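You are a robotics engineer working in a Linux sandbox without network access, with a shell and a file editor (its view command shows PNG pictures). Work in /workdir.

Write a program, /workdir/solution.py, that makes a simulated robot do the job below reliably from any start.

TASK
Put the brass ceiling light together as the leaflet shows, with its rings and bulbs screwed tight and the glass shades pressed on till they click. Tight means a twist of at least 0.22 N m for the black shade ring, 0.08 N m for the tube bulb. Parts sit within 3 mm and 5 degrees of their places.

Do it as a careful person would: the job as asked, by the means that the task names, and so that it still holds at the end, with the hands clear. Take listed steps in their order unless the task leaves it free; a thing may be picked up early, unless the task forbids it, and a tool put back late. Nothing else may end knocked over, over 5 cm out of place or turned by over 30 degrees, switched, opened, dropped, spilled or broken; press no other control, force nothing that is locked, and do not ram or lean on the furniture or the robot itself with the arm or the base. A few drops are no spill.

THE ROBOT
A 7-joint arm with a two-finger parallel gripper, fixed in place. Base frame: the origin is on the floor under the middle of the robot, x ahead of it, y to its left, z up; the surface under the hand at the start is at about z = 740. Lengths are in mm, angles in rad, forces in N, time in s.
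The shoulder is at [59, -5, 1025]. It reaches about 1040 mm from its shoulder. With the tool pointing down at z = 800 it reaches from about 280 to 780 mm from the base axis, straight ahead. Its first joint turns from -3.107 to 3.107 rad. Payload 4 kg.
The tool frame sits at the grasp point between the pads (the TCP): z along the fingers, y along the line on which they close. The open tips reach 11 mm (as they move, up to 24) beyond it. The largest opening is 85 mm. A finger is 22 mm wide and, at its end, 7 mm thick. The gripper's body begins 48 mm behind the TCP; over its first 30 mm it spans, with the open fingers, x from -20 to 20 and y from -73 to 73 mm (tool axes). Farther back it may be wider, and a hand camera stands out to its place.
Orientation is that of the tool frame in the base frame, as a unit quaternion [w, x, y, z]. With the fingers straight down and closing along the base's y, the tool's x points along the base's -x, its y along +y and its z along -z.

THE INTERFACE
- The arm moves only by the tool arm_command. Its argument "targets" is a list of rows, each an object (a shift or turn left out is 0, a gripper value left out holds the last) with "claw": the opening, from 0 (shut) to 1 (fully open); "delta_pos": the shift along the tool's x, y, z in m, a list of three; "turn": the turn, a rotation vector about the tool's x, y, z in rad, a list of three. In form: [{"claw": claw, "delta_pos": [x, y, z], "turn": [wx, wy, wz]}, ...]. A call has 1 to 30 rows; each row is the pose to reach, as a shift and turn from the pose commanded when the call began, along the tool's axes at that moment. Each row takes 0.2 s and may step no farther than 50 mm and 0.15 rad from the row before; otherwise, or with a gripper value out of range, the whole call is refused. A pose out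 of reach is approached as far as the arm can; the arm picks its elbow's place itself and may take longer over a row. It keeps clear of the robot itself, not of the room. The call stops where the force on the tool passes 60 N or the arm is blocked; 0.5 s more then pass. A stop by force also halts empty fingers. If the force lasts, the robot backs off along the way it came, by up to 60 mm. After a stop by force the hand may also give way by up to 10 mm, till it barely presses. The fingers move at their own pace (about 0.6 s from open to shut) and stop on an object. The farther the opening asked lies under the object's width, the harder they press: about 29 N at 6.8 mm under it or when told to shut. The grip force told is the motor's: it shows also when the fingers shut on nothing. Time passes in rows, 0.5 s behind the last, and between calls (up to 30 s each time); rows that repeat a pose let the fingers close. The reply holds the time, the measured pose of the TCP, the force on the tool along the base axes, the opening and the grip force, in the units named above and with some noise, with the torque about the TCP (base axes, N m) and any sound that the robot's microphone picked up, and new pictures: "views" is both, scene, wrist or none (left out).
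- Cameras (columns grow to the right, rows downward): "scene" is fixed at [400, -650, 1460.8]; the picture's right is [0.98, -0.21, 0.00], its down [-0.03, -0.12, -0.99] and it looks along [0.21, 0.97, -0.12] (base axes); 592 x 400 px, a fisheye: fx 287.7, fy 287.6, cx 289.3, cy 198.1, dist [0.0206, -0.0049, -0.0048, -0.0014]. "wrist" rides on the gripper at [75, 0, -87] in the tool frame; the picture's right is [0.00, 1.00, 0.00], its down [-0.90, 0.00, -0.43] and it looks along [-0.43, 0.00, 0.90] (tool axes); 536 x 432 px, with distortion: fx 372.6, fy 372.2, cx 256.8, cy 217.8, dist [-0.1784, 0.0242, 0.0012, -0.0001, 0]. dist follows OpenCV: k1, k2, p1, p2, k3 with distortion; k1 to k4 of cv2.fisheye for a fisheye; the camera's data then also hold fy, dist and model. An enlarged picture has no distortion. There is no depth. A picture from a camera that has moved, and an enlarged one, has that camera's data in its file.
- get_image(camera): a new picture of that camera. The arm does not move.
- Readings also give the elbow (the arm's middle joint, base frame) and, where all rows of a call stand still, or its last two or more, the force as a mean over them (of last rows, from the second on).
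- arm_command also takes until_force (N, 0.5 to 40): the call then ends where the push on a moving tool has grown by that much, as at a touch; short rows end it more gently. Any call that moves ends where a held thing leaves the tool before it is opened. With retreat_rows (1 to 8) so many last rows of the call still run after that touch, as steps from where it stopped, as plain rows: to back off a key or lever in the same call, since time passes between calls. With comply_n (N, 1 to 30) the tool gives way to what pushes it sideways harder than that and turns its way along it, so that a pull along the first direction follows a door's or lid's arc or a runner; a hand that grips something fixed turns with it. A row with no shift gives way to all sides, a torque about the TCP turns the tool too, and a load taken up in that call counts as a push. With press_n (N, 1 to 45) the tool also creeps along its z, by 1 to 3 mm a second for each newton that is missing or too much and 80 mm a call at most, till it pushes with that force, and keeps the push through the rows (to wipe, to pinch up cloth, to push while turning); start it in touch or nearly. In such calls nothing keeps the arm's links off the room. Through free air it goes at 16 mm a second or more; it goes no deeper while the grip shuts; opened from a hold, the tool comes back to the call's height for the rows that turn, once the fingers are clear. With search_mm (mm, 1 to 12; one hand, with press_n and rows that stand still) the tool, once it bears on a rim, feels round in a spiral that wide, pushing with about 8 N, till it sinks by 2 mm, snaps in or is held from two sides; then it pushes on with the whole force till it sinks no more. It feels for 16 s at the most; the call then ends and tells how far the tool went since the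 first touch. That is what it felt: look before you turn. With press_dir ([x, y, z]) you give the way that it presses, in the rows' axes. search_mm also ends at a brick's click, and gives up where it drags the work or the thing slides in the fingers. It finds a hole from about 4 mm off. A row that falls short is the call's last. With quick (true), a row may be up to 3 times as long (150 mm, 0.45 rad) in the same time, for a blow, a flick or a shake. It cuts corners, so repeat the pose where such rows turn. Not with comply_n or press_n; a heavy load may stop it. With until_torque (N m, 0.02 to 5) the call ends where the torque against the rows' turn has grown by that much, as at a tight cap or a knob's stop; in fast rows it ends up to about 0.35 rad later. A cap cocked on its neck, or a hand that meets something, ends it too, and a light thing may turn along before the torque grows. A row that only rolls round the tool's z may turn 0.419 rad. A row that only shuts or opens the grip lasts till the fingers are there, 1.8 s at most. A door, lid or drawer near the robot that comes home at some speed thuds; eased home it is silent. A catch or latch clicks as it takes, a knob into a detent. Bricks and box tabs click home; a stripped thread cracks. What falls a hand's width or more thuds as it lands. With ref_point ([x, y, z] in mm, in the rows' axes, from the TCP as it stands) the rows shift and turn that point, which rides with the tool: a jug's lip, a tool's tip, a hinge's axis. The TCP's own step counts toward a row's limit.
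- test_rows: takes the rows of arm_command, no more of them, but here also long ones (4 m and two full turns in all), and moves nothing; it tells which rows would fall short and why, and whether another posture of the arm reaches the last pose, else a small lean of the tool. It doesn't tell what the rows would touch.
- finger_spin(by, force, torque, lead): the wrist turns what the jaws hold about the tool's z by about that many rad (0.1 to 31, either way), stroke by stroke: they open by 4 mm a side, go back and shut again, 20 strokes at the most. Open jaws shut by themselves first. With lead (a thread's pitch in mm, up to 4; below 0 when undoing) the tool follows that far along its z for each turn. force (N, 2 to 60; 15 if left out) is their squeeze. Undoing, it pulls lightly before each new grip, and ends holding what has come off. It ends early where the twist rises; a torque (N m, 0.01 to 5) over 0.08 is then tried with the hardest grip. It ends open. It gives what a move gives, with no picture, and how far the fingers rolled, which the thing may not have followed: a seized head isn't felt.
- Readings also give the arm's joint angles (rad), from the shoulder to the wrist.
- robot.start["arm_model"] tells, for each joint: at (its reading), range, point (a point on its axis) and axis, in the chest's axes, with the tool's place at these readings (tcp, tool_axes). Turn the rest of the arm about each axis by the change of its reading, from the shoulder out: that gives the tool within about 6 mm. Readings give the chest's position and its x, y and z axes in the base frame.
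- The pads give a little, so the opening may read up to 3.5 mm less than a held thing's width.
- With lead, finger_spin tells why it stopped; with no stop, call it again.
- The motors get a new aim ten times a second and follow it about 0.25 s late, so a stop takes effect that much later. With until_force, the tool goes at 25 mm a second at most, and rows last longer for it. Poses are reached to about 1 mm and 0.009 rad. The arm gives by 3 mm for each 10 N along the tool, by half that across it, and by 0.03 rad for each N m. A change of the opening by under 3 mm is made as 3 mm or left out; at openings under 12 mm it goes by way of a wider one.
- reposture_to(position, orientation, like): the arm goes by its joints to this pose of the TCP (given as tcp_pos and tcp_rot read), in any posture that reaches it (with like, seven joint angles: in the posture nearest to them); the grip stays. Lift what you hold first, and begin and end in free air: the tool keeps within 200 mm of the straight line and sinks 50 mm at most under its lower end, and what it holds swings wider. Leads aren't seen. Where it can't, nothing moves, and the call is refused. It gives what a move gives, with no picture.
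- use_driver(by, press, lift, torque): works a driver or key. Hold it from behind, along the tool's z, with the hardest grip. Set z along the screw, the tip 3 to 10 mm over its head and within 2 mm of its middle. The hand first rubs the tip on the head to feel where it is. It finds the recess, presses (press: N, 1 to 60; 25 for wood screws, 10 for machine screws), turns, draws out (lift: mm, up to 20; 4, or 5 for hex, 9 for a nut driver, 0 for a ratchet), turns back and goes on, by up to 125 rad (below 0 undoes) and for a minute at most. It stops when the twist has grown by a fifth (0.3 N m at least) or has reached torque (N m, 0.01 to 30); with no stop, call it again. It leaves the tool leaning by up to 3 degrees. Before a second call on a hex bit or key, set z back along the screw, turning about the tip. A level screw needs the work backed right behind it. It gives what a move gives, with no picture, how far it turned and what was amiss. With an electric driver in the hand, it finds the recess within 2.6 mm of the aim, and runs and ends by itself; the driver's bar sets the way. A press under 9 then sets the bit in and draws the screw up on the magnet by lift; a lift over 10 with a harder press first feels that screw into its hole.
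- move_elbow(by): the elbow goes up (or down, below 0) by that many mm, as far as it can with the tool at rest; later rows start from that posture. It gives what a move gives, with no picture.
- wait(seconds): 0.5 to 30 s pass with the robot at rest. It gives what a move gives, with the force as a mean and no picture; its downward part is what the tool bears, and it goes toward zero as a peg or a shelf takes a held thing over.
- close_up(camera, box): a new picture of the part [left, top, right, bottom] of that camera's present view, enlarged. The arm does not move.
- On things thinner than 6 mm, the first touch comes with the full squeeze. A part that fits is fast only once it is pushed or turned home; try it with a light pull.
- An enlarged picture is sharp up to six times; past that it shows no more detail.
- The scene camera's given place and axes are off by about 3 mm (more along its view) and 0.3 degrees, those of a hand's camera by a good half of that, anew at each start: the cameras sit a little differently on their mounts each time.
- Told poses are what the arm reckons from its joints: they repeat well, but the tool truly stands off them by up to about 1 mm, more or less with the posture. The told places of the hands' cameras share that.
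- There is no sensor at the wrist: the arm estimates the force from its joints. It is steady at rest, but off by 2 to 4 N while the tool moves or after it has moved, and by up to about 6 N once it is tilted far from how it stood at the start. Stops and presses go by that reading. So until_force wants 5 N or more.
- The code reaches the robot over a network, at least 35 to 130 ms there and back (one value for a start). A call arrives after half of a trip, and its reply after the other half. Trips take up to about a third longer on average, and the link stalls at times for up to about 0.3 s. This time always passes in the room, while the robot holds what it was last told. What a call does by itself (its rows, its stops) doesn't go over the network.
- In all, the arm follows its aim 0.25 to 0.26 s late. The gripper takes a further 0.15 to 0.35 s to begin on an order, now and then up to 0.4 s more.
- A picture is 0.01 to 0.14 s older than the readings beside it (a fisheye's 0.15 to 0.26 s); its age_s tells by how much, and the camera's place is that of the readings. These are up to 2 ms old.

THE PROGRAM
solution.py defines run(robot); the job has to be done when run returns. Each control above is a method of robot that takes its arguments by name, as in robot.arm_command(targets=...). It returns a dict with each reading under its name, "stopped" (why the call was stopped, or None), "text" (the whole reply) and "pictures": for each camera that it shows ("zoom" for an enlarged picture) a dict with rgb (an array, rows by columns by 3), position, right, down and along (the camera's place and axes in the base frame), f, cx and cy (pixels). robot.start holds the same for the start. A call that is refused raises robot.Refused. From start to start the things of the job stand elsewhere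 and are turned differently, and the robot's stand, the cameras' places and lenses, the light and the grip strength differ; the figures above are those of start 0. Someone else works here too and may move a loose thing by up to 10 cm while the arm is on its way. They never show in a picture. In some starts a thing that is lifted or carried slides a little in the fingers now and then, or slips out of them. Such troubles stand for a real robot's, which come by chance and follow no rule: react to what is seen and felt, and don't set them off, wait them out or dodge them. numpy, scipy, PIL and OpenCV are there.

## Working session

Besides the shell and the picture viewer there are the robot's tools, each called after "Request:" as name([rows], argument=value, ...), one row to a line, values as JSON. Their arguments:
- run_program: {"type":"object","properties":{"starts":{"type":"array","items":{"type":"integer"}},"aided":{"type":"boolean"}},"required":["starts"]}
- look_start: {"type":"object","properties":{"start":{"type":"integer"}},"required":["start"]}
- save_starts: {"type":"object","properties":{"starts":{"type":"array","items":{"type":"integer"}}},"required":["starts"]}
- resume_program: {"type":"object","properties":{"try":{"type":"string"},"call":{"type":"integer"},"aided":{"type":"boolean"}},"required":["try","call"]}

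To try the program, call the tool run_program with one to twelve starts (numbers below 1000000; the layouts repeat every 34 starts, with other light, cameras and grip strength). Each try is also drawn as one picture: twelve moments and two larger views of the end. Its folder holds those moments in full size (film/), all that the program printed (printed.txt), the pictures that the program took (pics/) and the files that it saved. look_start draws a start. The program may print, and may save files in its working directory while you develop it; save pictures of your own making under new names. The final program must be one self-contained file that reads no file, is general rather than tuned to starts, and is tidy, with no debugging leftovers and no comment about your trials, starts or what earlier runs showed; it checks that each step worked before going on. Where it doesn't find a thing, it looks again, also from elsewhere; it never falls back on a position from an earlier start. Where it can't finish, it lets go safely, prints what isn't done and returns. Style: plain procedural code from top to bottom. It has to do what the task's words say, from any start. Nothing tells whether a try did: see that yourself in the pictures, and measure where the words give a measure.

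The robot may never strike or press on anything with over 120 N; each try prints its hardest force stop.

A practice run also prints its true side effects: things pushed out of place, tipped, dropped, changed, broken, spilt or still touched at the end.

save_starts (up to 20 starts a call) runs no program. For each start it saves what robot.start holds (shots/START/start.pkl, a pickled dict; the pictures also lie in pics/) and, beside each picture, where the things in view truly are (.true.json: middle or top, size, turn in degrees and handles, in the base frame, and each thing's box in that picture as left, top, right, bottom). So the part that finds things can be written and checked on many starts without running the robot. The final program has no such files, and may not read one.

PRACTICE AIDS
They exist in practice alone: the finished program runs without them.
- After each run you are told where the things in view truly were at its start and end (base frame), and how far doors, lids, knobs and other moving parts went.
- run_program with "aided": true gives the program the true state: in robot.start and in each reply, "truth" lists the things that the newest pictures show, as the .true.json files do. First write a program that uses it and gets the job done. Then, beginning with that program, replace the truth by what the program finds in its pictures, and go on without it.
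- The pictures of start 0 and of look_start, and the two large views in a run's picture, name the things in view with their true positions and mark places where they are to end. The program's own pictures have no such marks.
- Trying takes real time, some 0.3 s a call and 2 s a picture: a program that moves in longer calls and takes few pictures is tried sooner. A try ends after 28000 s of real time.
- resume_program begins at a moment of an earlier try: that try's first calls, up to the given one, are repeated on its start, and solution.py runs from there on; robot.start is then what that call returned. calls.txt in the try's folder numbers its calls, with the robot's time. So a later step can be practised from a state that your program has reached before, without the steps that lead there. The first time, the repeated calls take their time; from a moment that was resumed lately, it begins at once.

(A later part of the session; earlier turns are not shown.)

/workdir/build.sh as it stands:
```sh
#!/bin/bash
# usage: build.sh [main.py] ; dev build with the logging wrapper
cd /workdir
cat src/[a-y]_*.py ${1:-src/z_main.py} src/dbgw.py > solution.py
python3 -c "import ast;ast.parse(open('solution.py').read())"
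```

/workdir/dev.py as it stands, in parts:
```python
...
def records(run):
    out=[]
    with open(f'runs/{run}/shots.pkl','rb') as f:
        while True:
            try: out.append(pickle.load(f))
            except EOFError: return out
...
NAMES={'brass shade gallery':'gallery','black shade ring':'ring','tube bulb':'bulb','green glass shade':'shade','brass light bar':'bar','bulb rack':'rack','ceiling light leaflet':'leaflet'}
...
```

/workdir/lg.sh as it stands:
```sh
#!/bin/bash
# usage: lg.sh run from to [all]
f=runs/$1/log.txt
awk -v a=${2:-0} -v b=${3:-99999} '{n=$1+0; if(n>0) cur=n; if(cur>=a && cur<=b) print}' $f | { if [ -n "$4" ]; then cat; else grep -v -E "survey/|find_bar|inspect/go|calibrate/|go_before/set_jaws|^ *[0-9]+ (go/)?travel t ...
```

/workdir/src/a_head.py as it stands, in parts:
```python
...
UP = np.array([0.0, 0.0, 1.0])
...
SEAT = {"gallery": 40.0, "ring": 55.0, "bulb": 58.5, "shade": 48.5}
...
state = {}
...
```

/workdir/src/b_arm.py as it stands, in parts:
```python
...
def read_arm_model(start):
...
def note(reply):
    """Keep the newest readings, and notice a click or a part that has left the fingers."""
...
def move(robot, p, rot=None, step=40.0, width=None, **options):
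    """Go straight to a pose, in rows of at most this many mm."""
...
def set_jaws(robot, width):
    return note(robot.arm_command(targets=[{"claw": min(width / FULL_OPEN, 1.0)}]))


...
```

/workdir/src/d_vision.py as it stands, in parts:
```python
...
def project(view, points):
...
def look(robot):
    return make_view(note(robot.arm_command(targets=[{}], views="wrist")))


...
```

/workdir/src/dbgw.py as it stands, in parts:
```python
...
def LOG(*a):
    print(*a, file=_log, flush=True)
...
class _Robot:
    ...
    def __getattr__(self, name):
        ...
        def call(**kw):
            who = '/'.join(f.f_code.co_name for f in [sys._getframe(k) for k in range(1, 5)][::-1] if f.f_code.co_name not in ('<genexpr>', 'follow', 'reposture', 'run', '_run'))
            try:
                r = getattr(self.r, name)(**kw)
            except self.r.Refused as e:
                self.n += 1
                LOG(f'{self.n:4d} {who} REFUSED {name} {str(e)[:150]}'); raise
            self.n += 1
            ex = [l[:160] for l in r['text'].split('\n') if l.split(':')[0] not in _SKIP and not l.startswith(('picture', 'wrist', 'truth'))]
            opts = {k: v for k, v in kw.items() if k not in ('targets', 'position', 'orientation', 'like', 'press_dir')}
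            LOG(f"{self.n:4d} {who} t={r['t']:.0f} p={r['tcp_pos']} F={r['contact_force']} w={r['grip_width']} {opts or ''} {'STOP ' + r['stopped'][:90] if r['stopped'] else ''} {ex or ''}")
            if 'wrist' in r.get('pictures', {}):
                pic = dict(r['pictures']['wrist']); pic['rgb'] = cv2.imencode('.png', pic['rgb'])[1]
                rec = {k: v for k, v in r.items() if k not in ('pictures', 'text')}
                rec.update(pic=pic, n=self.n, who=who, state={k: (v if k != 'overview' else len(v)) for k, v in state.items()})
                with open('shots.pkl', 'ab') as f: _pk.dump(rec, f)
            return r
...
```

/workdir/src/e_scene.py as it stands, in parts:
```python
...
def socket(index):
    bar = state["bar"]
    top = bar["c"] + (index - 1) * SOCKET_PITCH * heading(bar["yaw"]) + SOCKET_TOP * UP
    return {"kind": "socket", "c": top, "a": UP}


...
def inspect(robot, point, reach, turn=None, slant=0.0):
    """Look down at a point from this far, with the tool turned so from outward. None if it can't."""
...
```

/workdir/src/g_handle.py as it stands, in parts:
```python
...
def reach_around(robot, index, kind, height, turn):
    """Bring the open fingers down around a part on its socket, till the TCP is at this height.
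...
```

View /workdir/tmp/a.png

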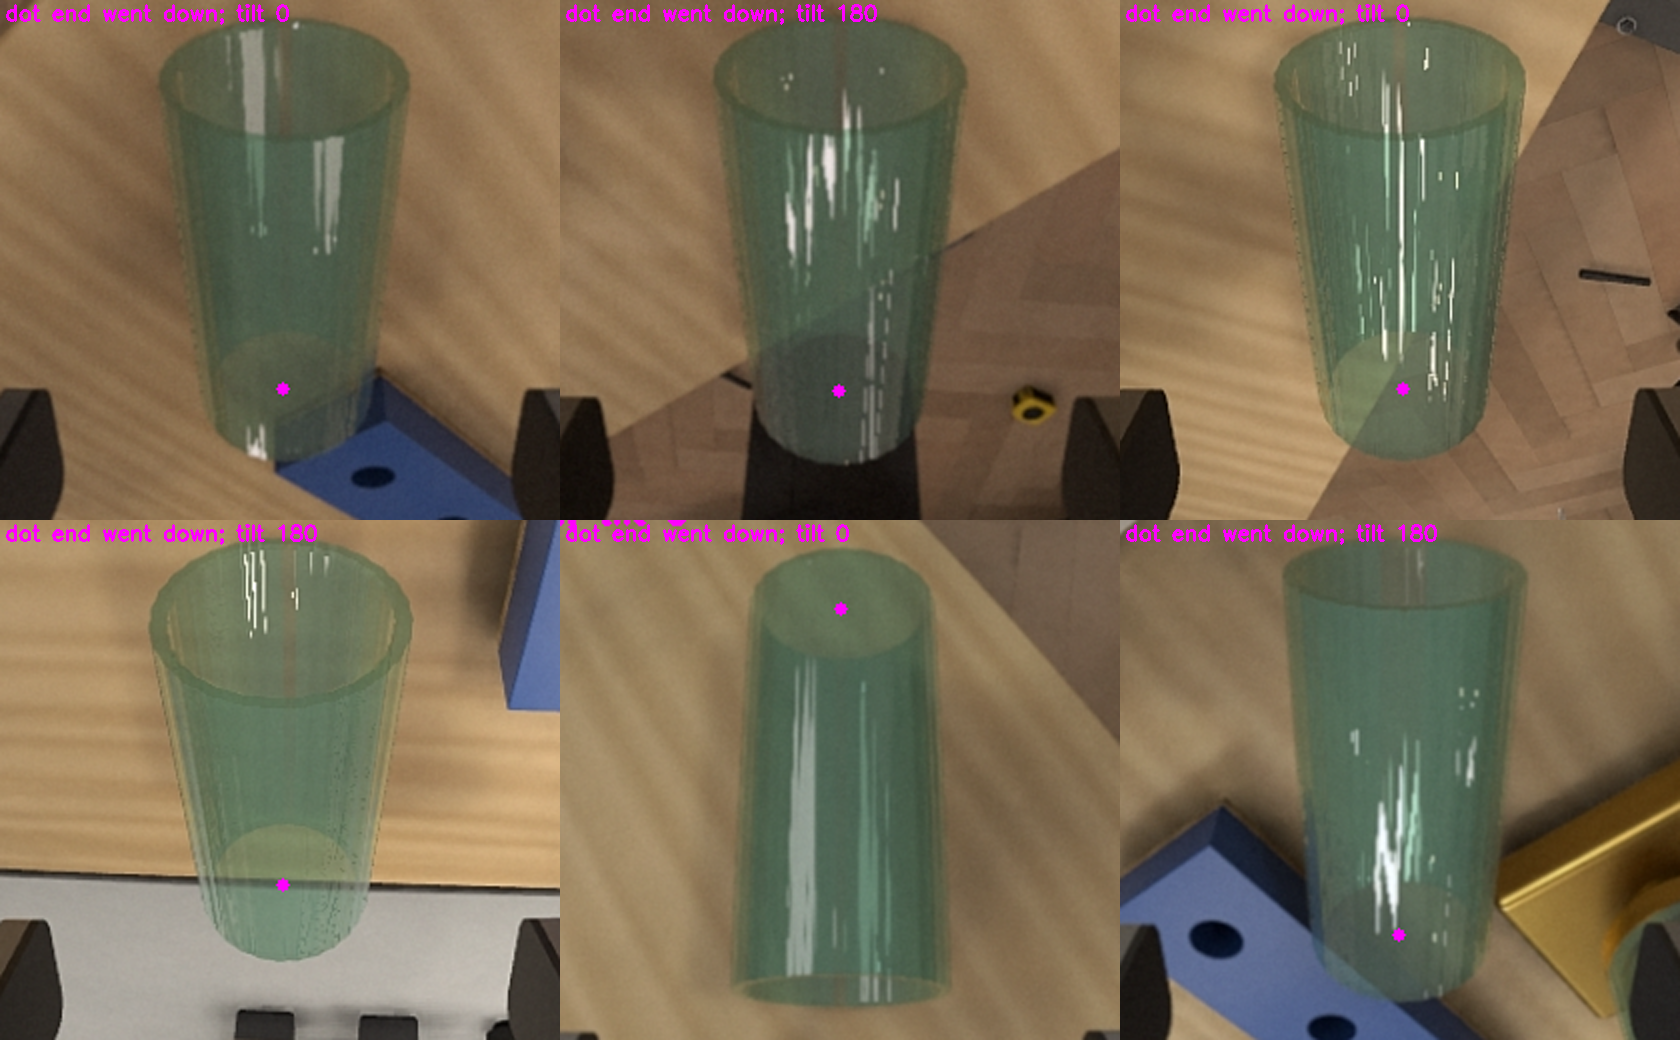

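```bash
cd /workdir; sed -n '380,384p' runs/021_start0/calls.txt | cut -c1-150; cat > tmp/main_e1.py <<'EOF'


def run(robot):
    state.clear()
    state.update(table=740.0, camera=np.zeros(6), wood=None, bar={"c": np.array([605., -97, 740]), "yaw": math.radians(56.3)}, furniture={}, overview=[1],
                 loose=[], stacks=[dict(SEAT), dict(SEAT), dict(SEAT)], held=None, stale=False, clicked=False)
    del state["stacks"][0]["shade"]
    note(robot.start)
    read_arm_model(robot.start)
    def zoom(name, point, size=60):
        v = look(robot); u = project(v, point)
        r = robot.close_up(camera="wrist", box=[int(u[0] - size), int(u[1] - size * .8), int(u[0] + size), int(u[1] + size * .8)])
        cv2.imwrite(name + '.png', r["pictures"]["zoom"]["rgb"][:, :, ::-1])
    for index in (1, 2):
        top = socket(index)["c"] + 90 * UP
        inspect(robot, top, 260, slant=0.7); zoom(f'top{index}', top)
        foot = socket(index)["c"] - 28 * UP
        inspect(robot, foot, 330, slant=0.8); zoom(f'foot{index}', foot)
    c = np.array([774., -364, 769])
    inspect(robot, c, 260); zoom('lying', c, 110)
    inspect(robot, np.array([901., -59, 850]), 330, 0.0, slant=1.0); zoom('leaflet', np.array([880., -59, 820]), 200)
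    for index in (2, 1):
        reach_around(robot, index, "shade", 48.5 + 100, 0)
        set_jaws(robot, 0)
        for k in range(4):
            r = move(robot, state["p"] + 1.2 * UP, step=1)
            print(index, r["tcp_pos"], r["contact_force"], re.findall("heard:.*", r["text"]))
            if r["contact_force"][2] < -7: break
        move(robot, state["p"] - (k + 1) * 1.0 * UP, step=1, until_force=6)
        set_jaws(robot, 85); move(robot, state["p"] + 70 * UP)
EOF
./build.sh tmp/main_e1.py
```

```text
380 1255.8 s reposture_to
381 1256.6 s arm_command
382 1258.6 s arm_command
383 1261.0 s reposture_to
384 1263.3 s reposture_to
```

Request:
resume_program(try="021_start0", call=383, aided=true)

```text
start 0: the program crashed; ended at 1266 s after 4 calls; force stops 0; side effects: none; picture: runs/022_start0/film.png
truly, at the start (base frame, mm): brass light bar middle [605.0, -97.0, 779.0], turned 57.0 degrees; brass shade gallery middle [524.0, -335.0, 747.0], turned -99.0 degrees; brass shade gallery middle [428.0, -126.0, 747.0], turned 96.0 degrees; brass shade gallery middle [584.0, 303.0, 747.0], turned 107.0 degrees; black shade ring middle [422.0, -16.0, 746.0], turned -119.0 degrees; tube bulb middle [502.0, 113.0, 752.0], turned -13.0 degrees; green glass shade middle [433.0, 220.0, 769.0], turned -131.0 degrees; black shade ring middle [396.0, 92.0, 746.0], turned -129.0 degrees; tube bulb middle [721.0, 117.0, 753.0], turned -52.0 degrees; green glass shade middle [379.0, -325.0, 769.0], turned -39.0 degrees; black shade ring middle [392.0, -207.0, 746.0], turned -127.0 degrees; tube bulb middle [783.0, 209.0, 752.0], turned 164.0 degrees; green glass shade middle [774.0, -364.0, 769.0], turned -45.0 degrees; bulb rack middle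 [610.0, 165.0, 753.0], turned -90.0 degrees
truly, at the end (base frame, mm): brass light bar middle [604.0, -97.0, 779.0], turned 56.0 degrees; brass shade gallery middle [604.0, -96.0, 787.0], turned -77.0 degrees; brass shade gallery middle [540.0, -191.0, 787.0], turned 115.0 degrees; brass shade gallery middle [668.0, -1.0, 787.0], turned 96.0 degrees; black shade ring middle [604.0, -97.0, 801.0], turned -90.0 degrees; tube bulb middle [604.0, -97.0, 841.0], turned 105.0 degrees; green glass shade middle [604.0, -97.0, 849.0], turned 133.0 degrees; black shade ring middle [668.0, -1.0, 801.0], turned -155.0 degrees; tube bulb middle [668.0, -1.0, 841.0], turned 86.0 degrees; green glass shade middle [669.0, 0.0, 849.0], turned 102.0 degrees; black shade ring middle [540.0, -192.0, 801.0], turned -88.0 degrees; tube bulb middle [540.0, -192.0, 841.0], turned 97.0 degrees; green glass shade middle [774.0, -364.0, 769.0], turned -45.0 degrees; bulb rack middle [610.0, 165.0, 753.0], turned -90.0 degrees; ceiling light leaflet middle [901.0, -59.0, 873.0], turned -92.0 degrees
Traceback (most recent call last):
  File "solution.py", line 1293, in run
    _run(_Robot(robot))
    ~~~~^^^^^^^^^^^^^^^
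  File "solution.py", line 1243, in run
    inspect(robot, top, 260, slant=0.7); zoom(f'top{index}', top)
                                         ~~~~^^^^^^^^^^^^^^^^^^^^
  File "solution.py", line 1239, in zoom
    r = robot.close_up(camera="wrist", box=[int(u[0] - size), int(u[1] - size * .8), int(u[0] + size), int(u[1] + size * .8)])
  File "solution.py", line 1282, in call
    LOG(f"{self.n:4d} {who} t={r['t']:.0f} p={r['tcp_pos']} F={r['contact_force']} w={r['grip_width']} {opts or ''} {'STOP ' + r['stopped'][:90] if r['stopped'] else ''} {ex or ''}")
                               ~^^^^^
KeyError: 't'
```

```bash
cd /workdir; python3 - <<'EOF'
s=open('src/dbgw.py').read()
s=s.replace("            self.n += 1\n            ex =","            self.n += 1\n            if 't' not in r or 'tcp_pos' not in r:\n                LOG(f'{self.n:4d} {who} {name} {r[\"text\"][:200]!r}'); return r\n            ex =")
open('src/dbgw.py','w').write(s)
EOF
./build.sh tmp/main_e1.py
```

```text
(no output)
```

Request:
resume_program(try="021_start0", call=383)

```text
start 0: the program ran to its end; ended at 1335 s after 52 calls; force stops 0; side effects: none; picture: runs/023_start0/film.png
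truly, at the start (base frame, mm): brass light bar middle [605.0, -97.0, 779.0], turned 57.0 degrees; brass shade gallery middle [524.0, -335.0, 747.0], turned -99.0 degrees; brass shade gallery middle [428.0, -126.0, 747.0], turned 96.0 degrees; brass shade gallery middle [584.0, 303.0, 747.0], turned 107.0 degrees; black shade ring middle [422.0, -16.0, 746.0], turned -119.0 degrees; tube bulb middle [502.0, 113.0, 752.0], turned -13.0 degrees; green glass shade middle [433.0, 220.0, 769.0], turned -131.0 degrees; black shade ring middle [396.0, 92.0, 746.0], turned -129.0 degrees; tube bulb middle [721.0, 117.0, 753.0], turned -52.0 degrees; green glass shade middle [379.0, -325.0, 769.0], turned -39.0 degrees; black shade ring middle [392.0, -207.0, 746.0], turned -127.0 degrees; tube bulb middle [783.0, 209.0, 752.0], turned 164.0 degrees; green glass shade middle [774.0, -364.0, 769.0], turned -45.0 degrees; bulb rack middle [610.0, 165.0, 753.0], turned -90.0 degrees
truly, at the end (base frame, mm): brass light bar middle [604.0, -97.0, 779.0], turned 56.0 degrees; brass shade gallery middle [604.0, -96.0, 787.0], turned -77.0 degrees; brass shade gallery middle [540.0, -191.0, 787.0], turned 115.0 degrees; brass shade gallery middle [668.0, -1.0, 787.0], turned 96.0 degrees; black shade ring middle [604.0, -97.0, 801.0], turned -90.0 degrees; tube bulb middle [604.0, -97.0, 841.0], turned 105.0 degrees; green glass shade middle [604.0, -97.0, 849.0], turned 133.0 degrees; black shade ring middle [668.0, -1.0, 801.0], turned -155.0 degrees; tube bulb middle [668.0, -1.0, 841.0], turned 86.0 degrees; green glass shade middle [668.0, -1.0, 849.0], turned 101.0 degrees; black shade ring middle [540.0, -192.0, 801.0], turned -88.0 degrees; tube bulb middle [540.0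, -192.0, 841.0], turned 97.0 degrees; green glass shade middle [774.0, -364.0, 769.0], turned -45.0 degrees; ceiling light leaflet middle [901.0, -59.0, 873.0], turned -92.0 degrees; bulb rack middle [610.0, 165.0, 753.0], turned -90.0 degrees
2 [668.6, -0.7, 891.1] [0.1, -0.2, -1.7] []
2 [668.6, -0.7, 891.5] [0.0, -0.3, -1.7] []
2 [668.8, -0.7, 893.5] [0.2, -0.2, -1.8] []
2 [668.7, -0.7, 893.6] [0.3, -0.3, -1.8] []
1 [605.1, -96.8, 887.7] [1.6, -0.8, -2.5] []
1 [605.1, -96.8, 887.7] [1.8, -0.8, -5.5] []
1 [605.1, -96.8, 887.7] [1.6, -0.8, -8.4] []
```

```bash
cd /workdir/runs/023_start0; python3 - <<'EOF'
import cv2,numpy as np
ims=[cv2.imread(n+'.png') for n in('top1','top2','lying','foot1','foot2','leaflet')]
print([i.shape for i in ims])
ims=[cv2.resize(i,(600,480)) for i in ims]
cv2.imwrite('/workdir/tmp/a.png',np.vstack([np.hstack(ims[:3]),np.hstack(ims[3:])]))
EOF
```

```text
[(434, 536, 3), (434, 536, 3), (434, 536, 3), (434, 536, 3), (434, 536, 3), (434, 536, 3)]
```

View /workdir/tmp/a.png

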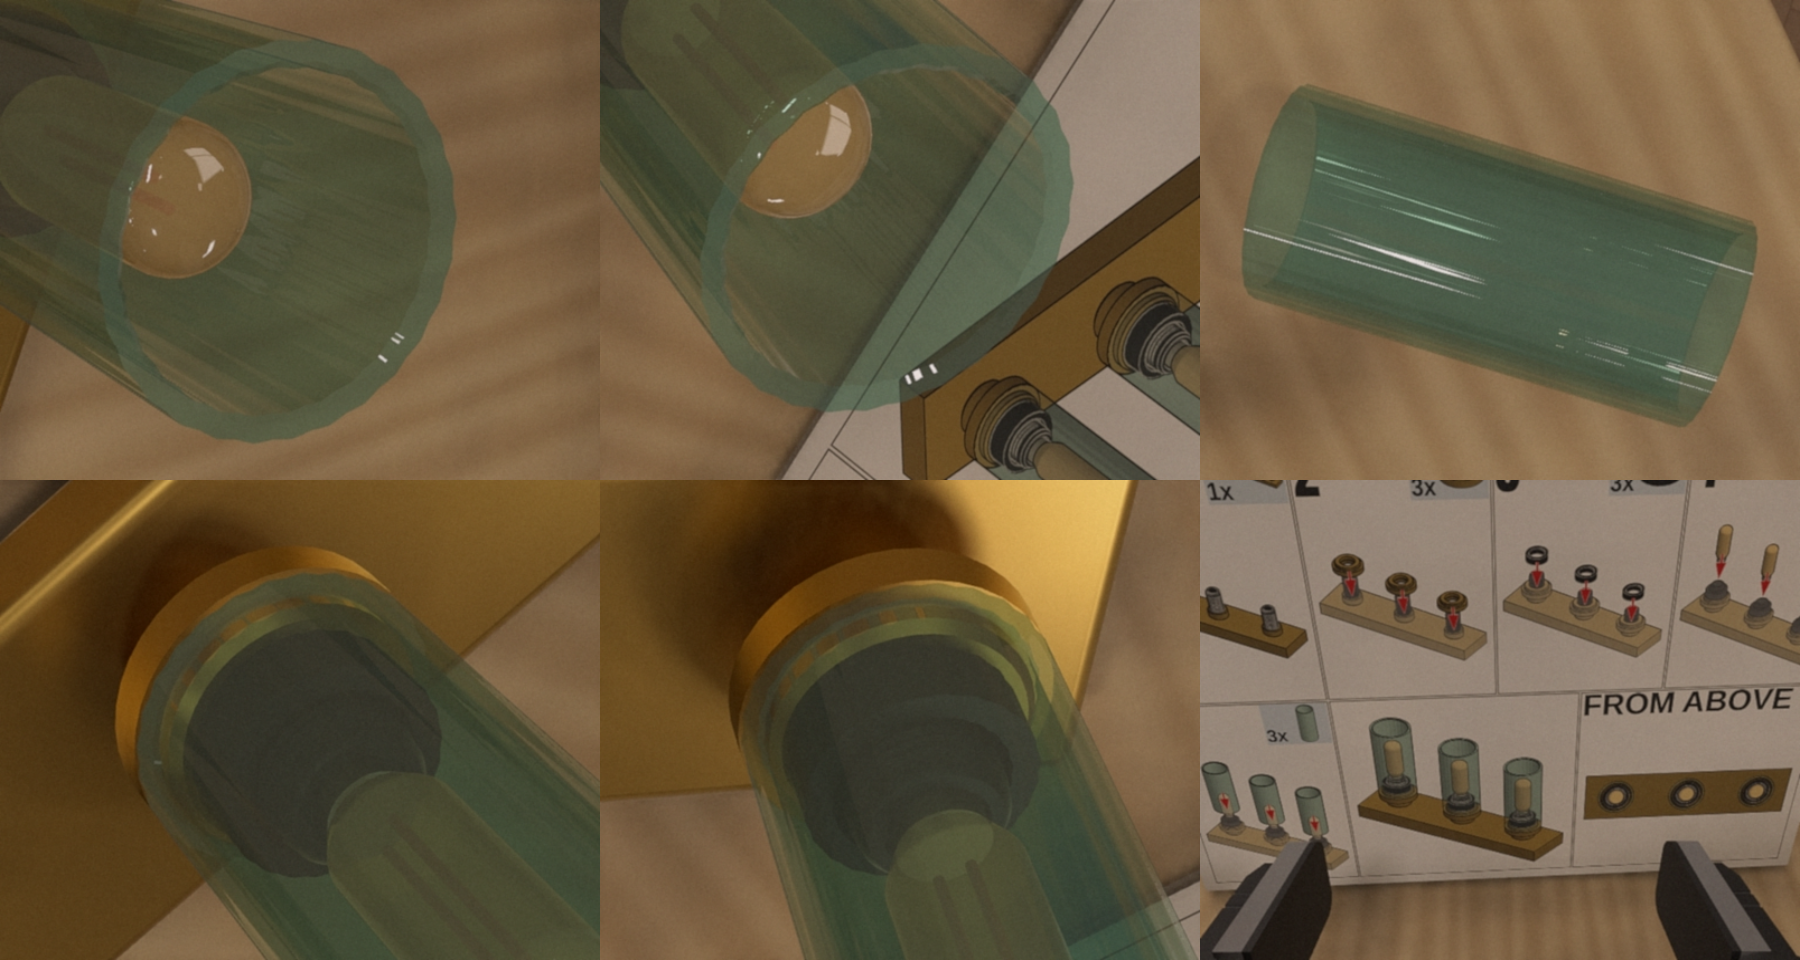

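```bash
cd /workdir
cat > tmp/h5.py <<'EOF'
exec(open('dev.py').read())
def tru(r):
    h=r['state']['held']; 
    if not h: return None
    T=[t for t in r['truth'] if NAMES.get(t['name'])==h['kind']]
    if not T: return None
    t=min(T,key=lambda t:np.linalg.norm(np.array(t['centre'])-r['tcp_pos']))
    w,x,y,z=r['tcp_rot']; R=Rotation.from_quat([x,y,z,w]).as_matrix()
    bt=math.degrees(math.acos(np.clip((R@h['a'])[2],-1,1))); tt=t['tilt']
    return R.T@(np.array(t['centre'])-r['tcp_pos']),min(abs(tt-bt),abs(180-tt-bt))
for s in map(int,sys.argv[2:]):
    R=records(f'{sys.argv[1]}_start{s}'); ref=None; out=[]; bias=[]
    for r in R:
        x=tru(r)
        if x is None: ref=None; continue
        if ref is None or (r['who'].endswith('pick/look') and abs(r['tcp_pos'][2]-refz)<1e9 and r['n']-refn>3): ref=x; refn=r['n']; refz=r['tcp_pos'][2]; bias.append(x[0]-r['state']['held']['c']); continue
        if 'put_on/look' in r['who']: continue
        d=x[0]-ref[0]
        if np.linalg.norm(d)>1.9 or x[1]>2.5: out.append(f"   n={r['n']} {r['who'][-20:]} {r['state']['held']['kind']} d={d} dtilt={x[1]:.0f}")
    print(s,'table',round(R[-1]['state']['table'],1),'cam',R[-1]['state']['camera'][:3],'bias',np.mean(bias,0),'sd',np.std(bias,0),len(bias)); print('\n'.join(out)) if out else 0
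EOF
python3 tmp/h5.py 021 0 2 4 15 31 33 5 6 7 8 9 10
```

```text
0 table 739.6 cam [ 0.2   1.29 -0.19] bias [-0.54 -0.16 -0.16] sd [0.8  0.33 0.63] 11
   n=358 /put_on/measure_held shade d=[-2.18 -0.04 -0.46] dtilt=0
2 table 739.5 cam [ 0.96  0.8  -0.17] bias [-1.28 -0.   -0.33] sd [0.73 0.57 0.35] 12
4 table 739.7 cam [ 0.04 -0.26 -2.52] bias [-0.12 -0.04 -0.4 ] sd [0.76 0.38 0.21] 12
   n=350 /put_on/measure_held shade d=[0.33 0.62 0.92] dtilt=3
15 table 739.3 cam [-0.52  0.17 -2.25] bias [-1.05  0.04 -0.71] sd [1.06 0.26 0.52] 11
   n=122 /put_on/measure_held ring d=[ 0.13 -0.1  -2.5 ] dtilt=0
31 table 741.4 cam [1.11 0.69 1.39] bias [-0.4   0.17  1.48] sd [0.71 0.44 0.63] 8
33 table 739.8 cam [-1.17  0.08 -0.17] bias [ 0.65  0.19 -0.08] sd [0.37 0.32 0.3 ] 8
5 table 742.6 cam [-1.31  2.03  0.83] bias [-0.51 -0.1   2.64] sd [0.95 0.42 0.46] 13
   n=207 ind_bar/inspect/look ring d=[-0.34 -0.82  2.25] dtilt=3
   n=209 ind_bar/inspect/look ring d=[-0.26 -0.79  2.18] dtilt=4
   n=211 /survey/inspect/look ring d=[-0.74 -0.76  1.99] dtilt=3
   n=213 /survey/inspect/look ring d=[-0.98 -0.11  1.55] dtilt=4
   n=215 /survey/inspect/look ring d=[-0.17 -0.12  1.58] dtilt=3
   n=217 /survey/inspect/look ring d=[-0.24 -0.66  1.84] dtilt=4
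   n=219 /survey/inspect/look ring d=[-0.16 -0.39  2.09] dtilt=4
   n=221 /survey/inspect/look ring d=[-0.56  0.06  1.61] dtilt=3
   n=223 /survey/inspect/look ring d=[-0.55 -1.02  2.33] dtilt=3
   n=225 /survey/inspect/look ring d=[-0.32 -0.55  1.79] dtilt=3
   n=227 /survey/inspect/look ring d=[-0.21 -0.96  2.24] dtilt=3
   n=229 /survey/inspect/look ring d=[-0.66 -1.17  1.58] dtilt=4
   n=231 /put_on/measure_held ring d=[-0.62 -0.43  2.5 ] dtilt=5
   n=236 ay_down/measure_held ring d=[-0.07 -1.45  3.88] dtilt=4
   n=314 ind_bar/inspect/look ring d=[-0.39  0.43 -0.18] dtilt=5
   n=316 ind_bar/inspect/look ring d=[-1.1  -0.3   0.09] dtilt=5
   n=319 /survey/inspect/look ring d=[-1.08  0.76  0.41] dtilt=5
   n=321 /survey/inspect/look ring d=[-0.96 -0.31 -0.17] dtilt=5
   n=323 /survey/inspect/look ring d=[-1.41  0.47 -0.27] dtilt=5
   n=325 /survey/inspect/look ring d=[-0.91  0.55  0.54] dtilt=5
   n=327 /survey/inspect/look ring d=[-0.38  0.42  0.32] dtilt=5
   n=329 /survey/inspect/look ring d=[-1.08  0.13 -0.39] dtilt=5
   n=331 /survey/inspect/look ring d=[-0.71  0.27  0.22] dtilt=14
   n=333 /survey/inspect/look ring d=[-1.15 -0.33  0.62] dtilt=14
   n=335 /survey/inspect/look ring d=[-1.21  0.54  0.37] dtilt=14
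   n=337 /survey/inspect/look ring d=[-0.78  0.13 -0.31] dtilt=14
   n=339 /survey/inspect/look ring d=[-1.03  0.06 -0.43] dtilt=14
   n=341 /survey/inspect/look ring d=[-1.45 -0.15 -0.55] dtilt=14
   n=343 /survey/inspect/look ring d=[-1.26  0.45  0.25] dtilt=14
   n=345 /survey/inspect/look ring d=[-1.35 -0.43  0.45] dtilt=14
   n=347 /survey/inspect/look ring d=[-1.27 -0.14 -0.19] dtilt=14
   n=349 /survey/inspect/look ring d=[-0.56 -0.68 -0.12] dtilt=14
   n=351 /survey/inspect/look ring d=[-1.06 -0.19  0.54] dtilt=14
   n=353 /survey/inspect/look ring d=[-1.15  0.39  0.29] dtilt=14
   n=355 /survey/inspect/look ring d=[-1.54  0.06  0.48] dtilt=14
   n=357 /put_on/measure_held ring d=[-1.48  0.44  0.5 ] dtilt=15
6 table 739.9 cam [-1.34  0.94  0.32] bias [ 0.91  0.1  -0.17] sd [0.64 0.39 0.19] 10
7 table 741.3 cam [ 0.2  -0.72  0.65] bias [ 0.66 -0.36  1.33] sd [0.66 0.28 0.21] 9
8 table 742.0 cam [ 0.3  -0.59  1.38] bias [0.17 0.19 2.27] sd [1.27 0.74 0.47] 12
   n=270 /put_on/measure_held bulb d=[ 0.32 -0.12 -2.62] dtilt=1
   n=310 /put_on/measure_held shade d=[-0.31  2.06  0.63] dtilt=0
   n=341 /take_part/pick/look shade d=[1.15 0.07 1.71] dtilt=1
9 table 739.9 cam [-0.69  1.14  0.09] bias [ 1.63 -0.37 -0.26] sd [0.75 0.16 0.3 ] 8
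10 table 739.4 cam [-0.82 -0.46 -1.46] bias [-0.8   0.08 -0.55] sd [0.39 0.34 0.3 ] 10
```

```bash
cd /workdir; sed -i 's/go_before\/set_jaws|/go_before\/set_jaws|put_on\/move t=.*w=[0-9.]+ *$|screw|/' lg.sh; W=125 ./lg.sh 021_start7 225 | head -60
```

```text
 225 pick/move t=796 p=[427.0, 136.9, 768.9] F=[0.3, -1.4, 0.8] w=44.9 uf8 
 226 pick/set_jaws t=797 p=[426.9, 136.8, 769.0] F=[0.3, -1.2, 0.8] w=25.0 
 227 pick/look t=798 p=[426.9, 136.8, 769.0] F=[0.3, -1.2, 0.6] w=25.0 
 228 pick/move t=800 p=[426.2, 136.7, 849.0] F=[-0.6, -0.5, -0.5] w=25.0 
 229 pick/look t=801 p=[426.4, 136.5, 849.0] F=[-0.3, -0.6, -0.1] w=25.0 
 234 put_on/measure_held t=811 p=[408.9, 343.1, 900.2] F=[-1.7, -0.8, -0.6] w=25.0 
held bulb [-0.18 0.17 2.22] tilt 0 0
 237 put_on/move t=816 p=[409.2, 342.9, 866.0] F=[-2.9, -2.0, 0.0] w=25.0 uf7 TOUCH r14
underside bulb 65.9 (0, 0)
 238 put_on/look t=817 p=[409.1, 342.9, 866.0] F=[-0.5, -0.9, -0.7] w=25.0 
 239 put_on/let_go/set_jaws t=818 p=[408.3, 342.7, 866.2] F=[-3.3, -1.6, -0.4] w=43.7 
 240 put_on/let_go/withdraw/move t=819 p=[365.5, 378.8, 886.7] F=[-2.0, 0.3, 0.2] w=43.7 
 252 measure_seat/inspect/look t=932 p=[367.6, 276.4, 1045.2] F=[-1.5, -1.4, 0.8] w=48.8 
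seat bulb 59.3 0.62 0.63
 255 pick/look t=940 p=[379.1, 194.4, 849.6] F=[-0.2, -1.0, 0.2] w=78.0 
 258 pick/move t=947 p=[355.1, 254.6, 773.5] F=[-1.4, 0.3, -0.8] w=78.0 uf8 
 259 pick/set_jaws t=948 p=[355.1, 254.6, 773.0] F=[-1.1, 0.7, -0.6] w=57.7 
 260 pick/look t=949 p=[355.1, 254.6, 773.0] F=[-0.9, 0.5, -0.4] w=57.7 
 261 pick/move t=951 p=[355.1, 254.3, 853.7] F=[-0.3, -0.5, -1.5] w=57.7 
 262 pick/look t=952 p=[355.3, 254.2, 853.3] F=[-0.3, -0.3, -1.0] w=57.7 
 263 lay_down/measure_held t=952 p=[355.2, 254.3, 853.8] F=[-0.3, 0.1, -1.3] w=57.7 
held shade [1.03 0.31 1.82] tilt 90 90
 267 lay_down/move t=963 p=[618.9, -42.7, 818.5] F=[-1.9, -3.3, 0.9] w=57.7 uf7 TOUCH r11
 268 lay_down/let_go/set_jaws t=964 p=[618.8, -41.6, 818.4] F=[-2.8, -1.0, 1.6] w=75.7 
 269 lay_down/let_go/withdraw/move t=965 p=[584.7, -61.7, 863.4] F=[-1.4, -1.0, -0.2] w=75.7 
cpu 281.285095904
```

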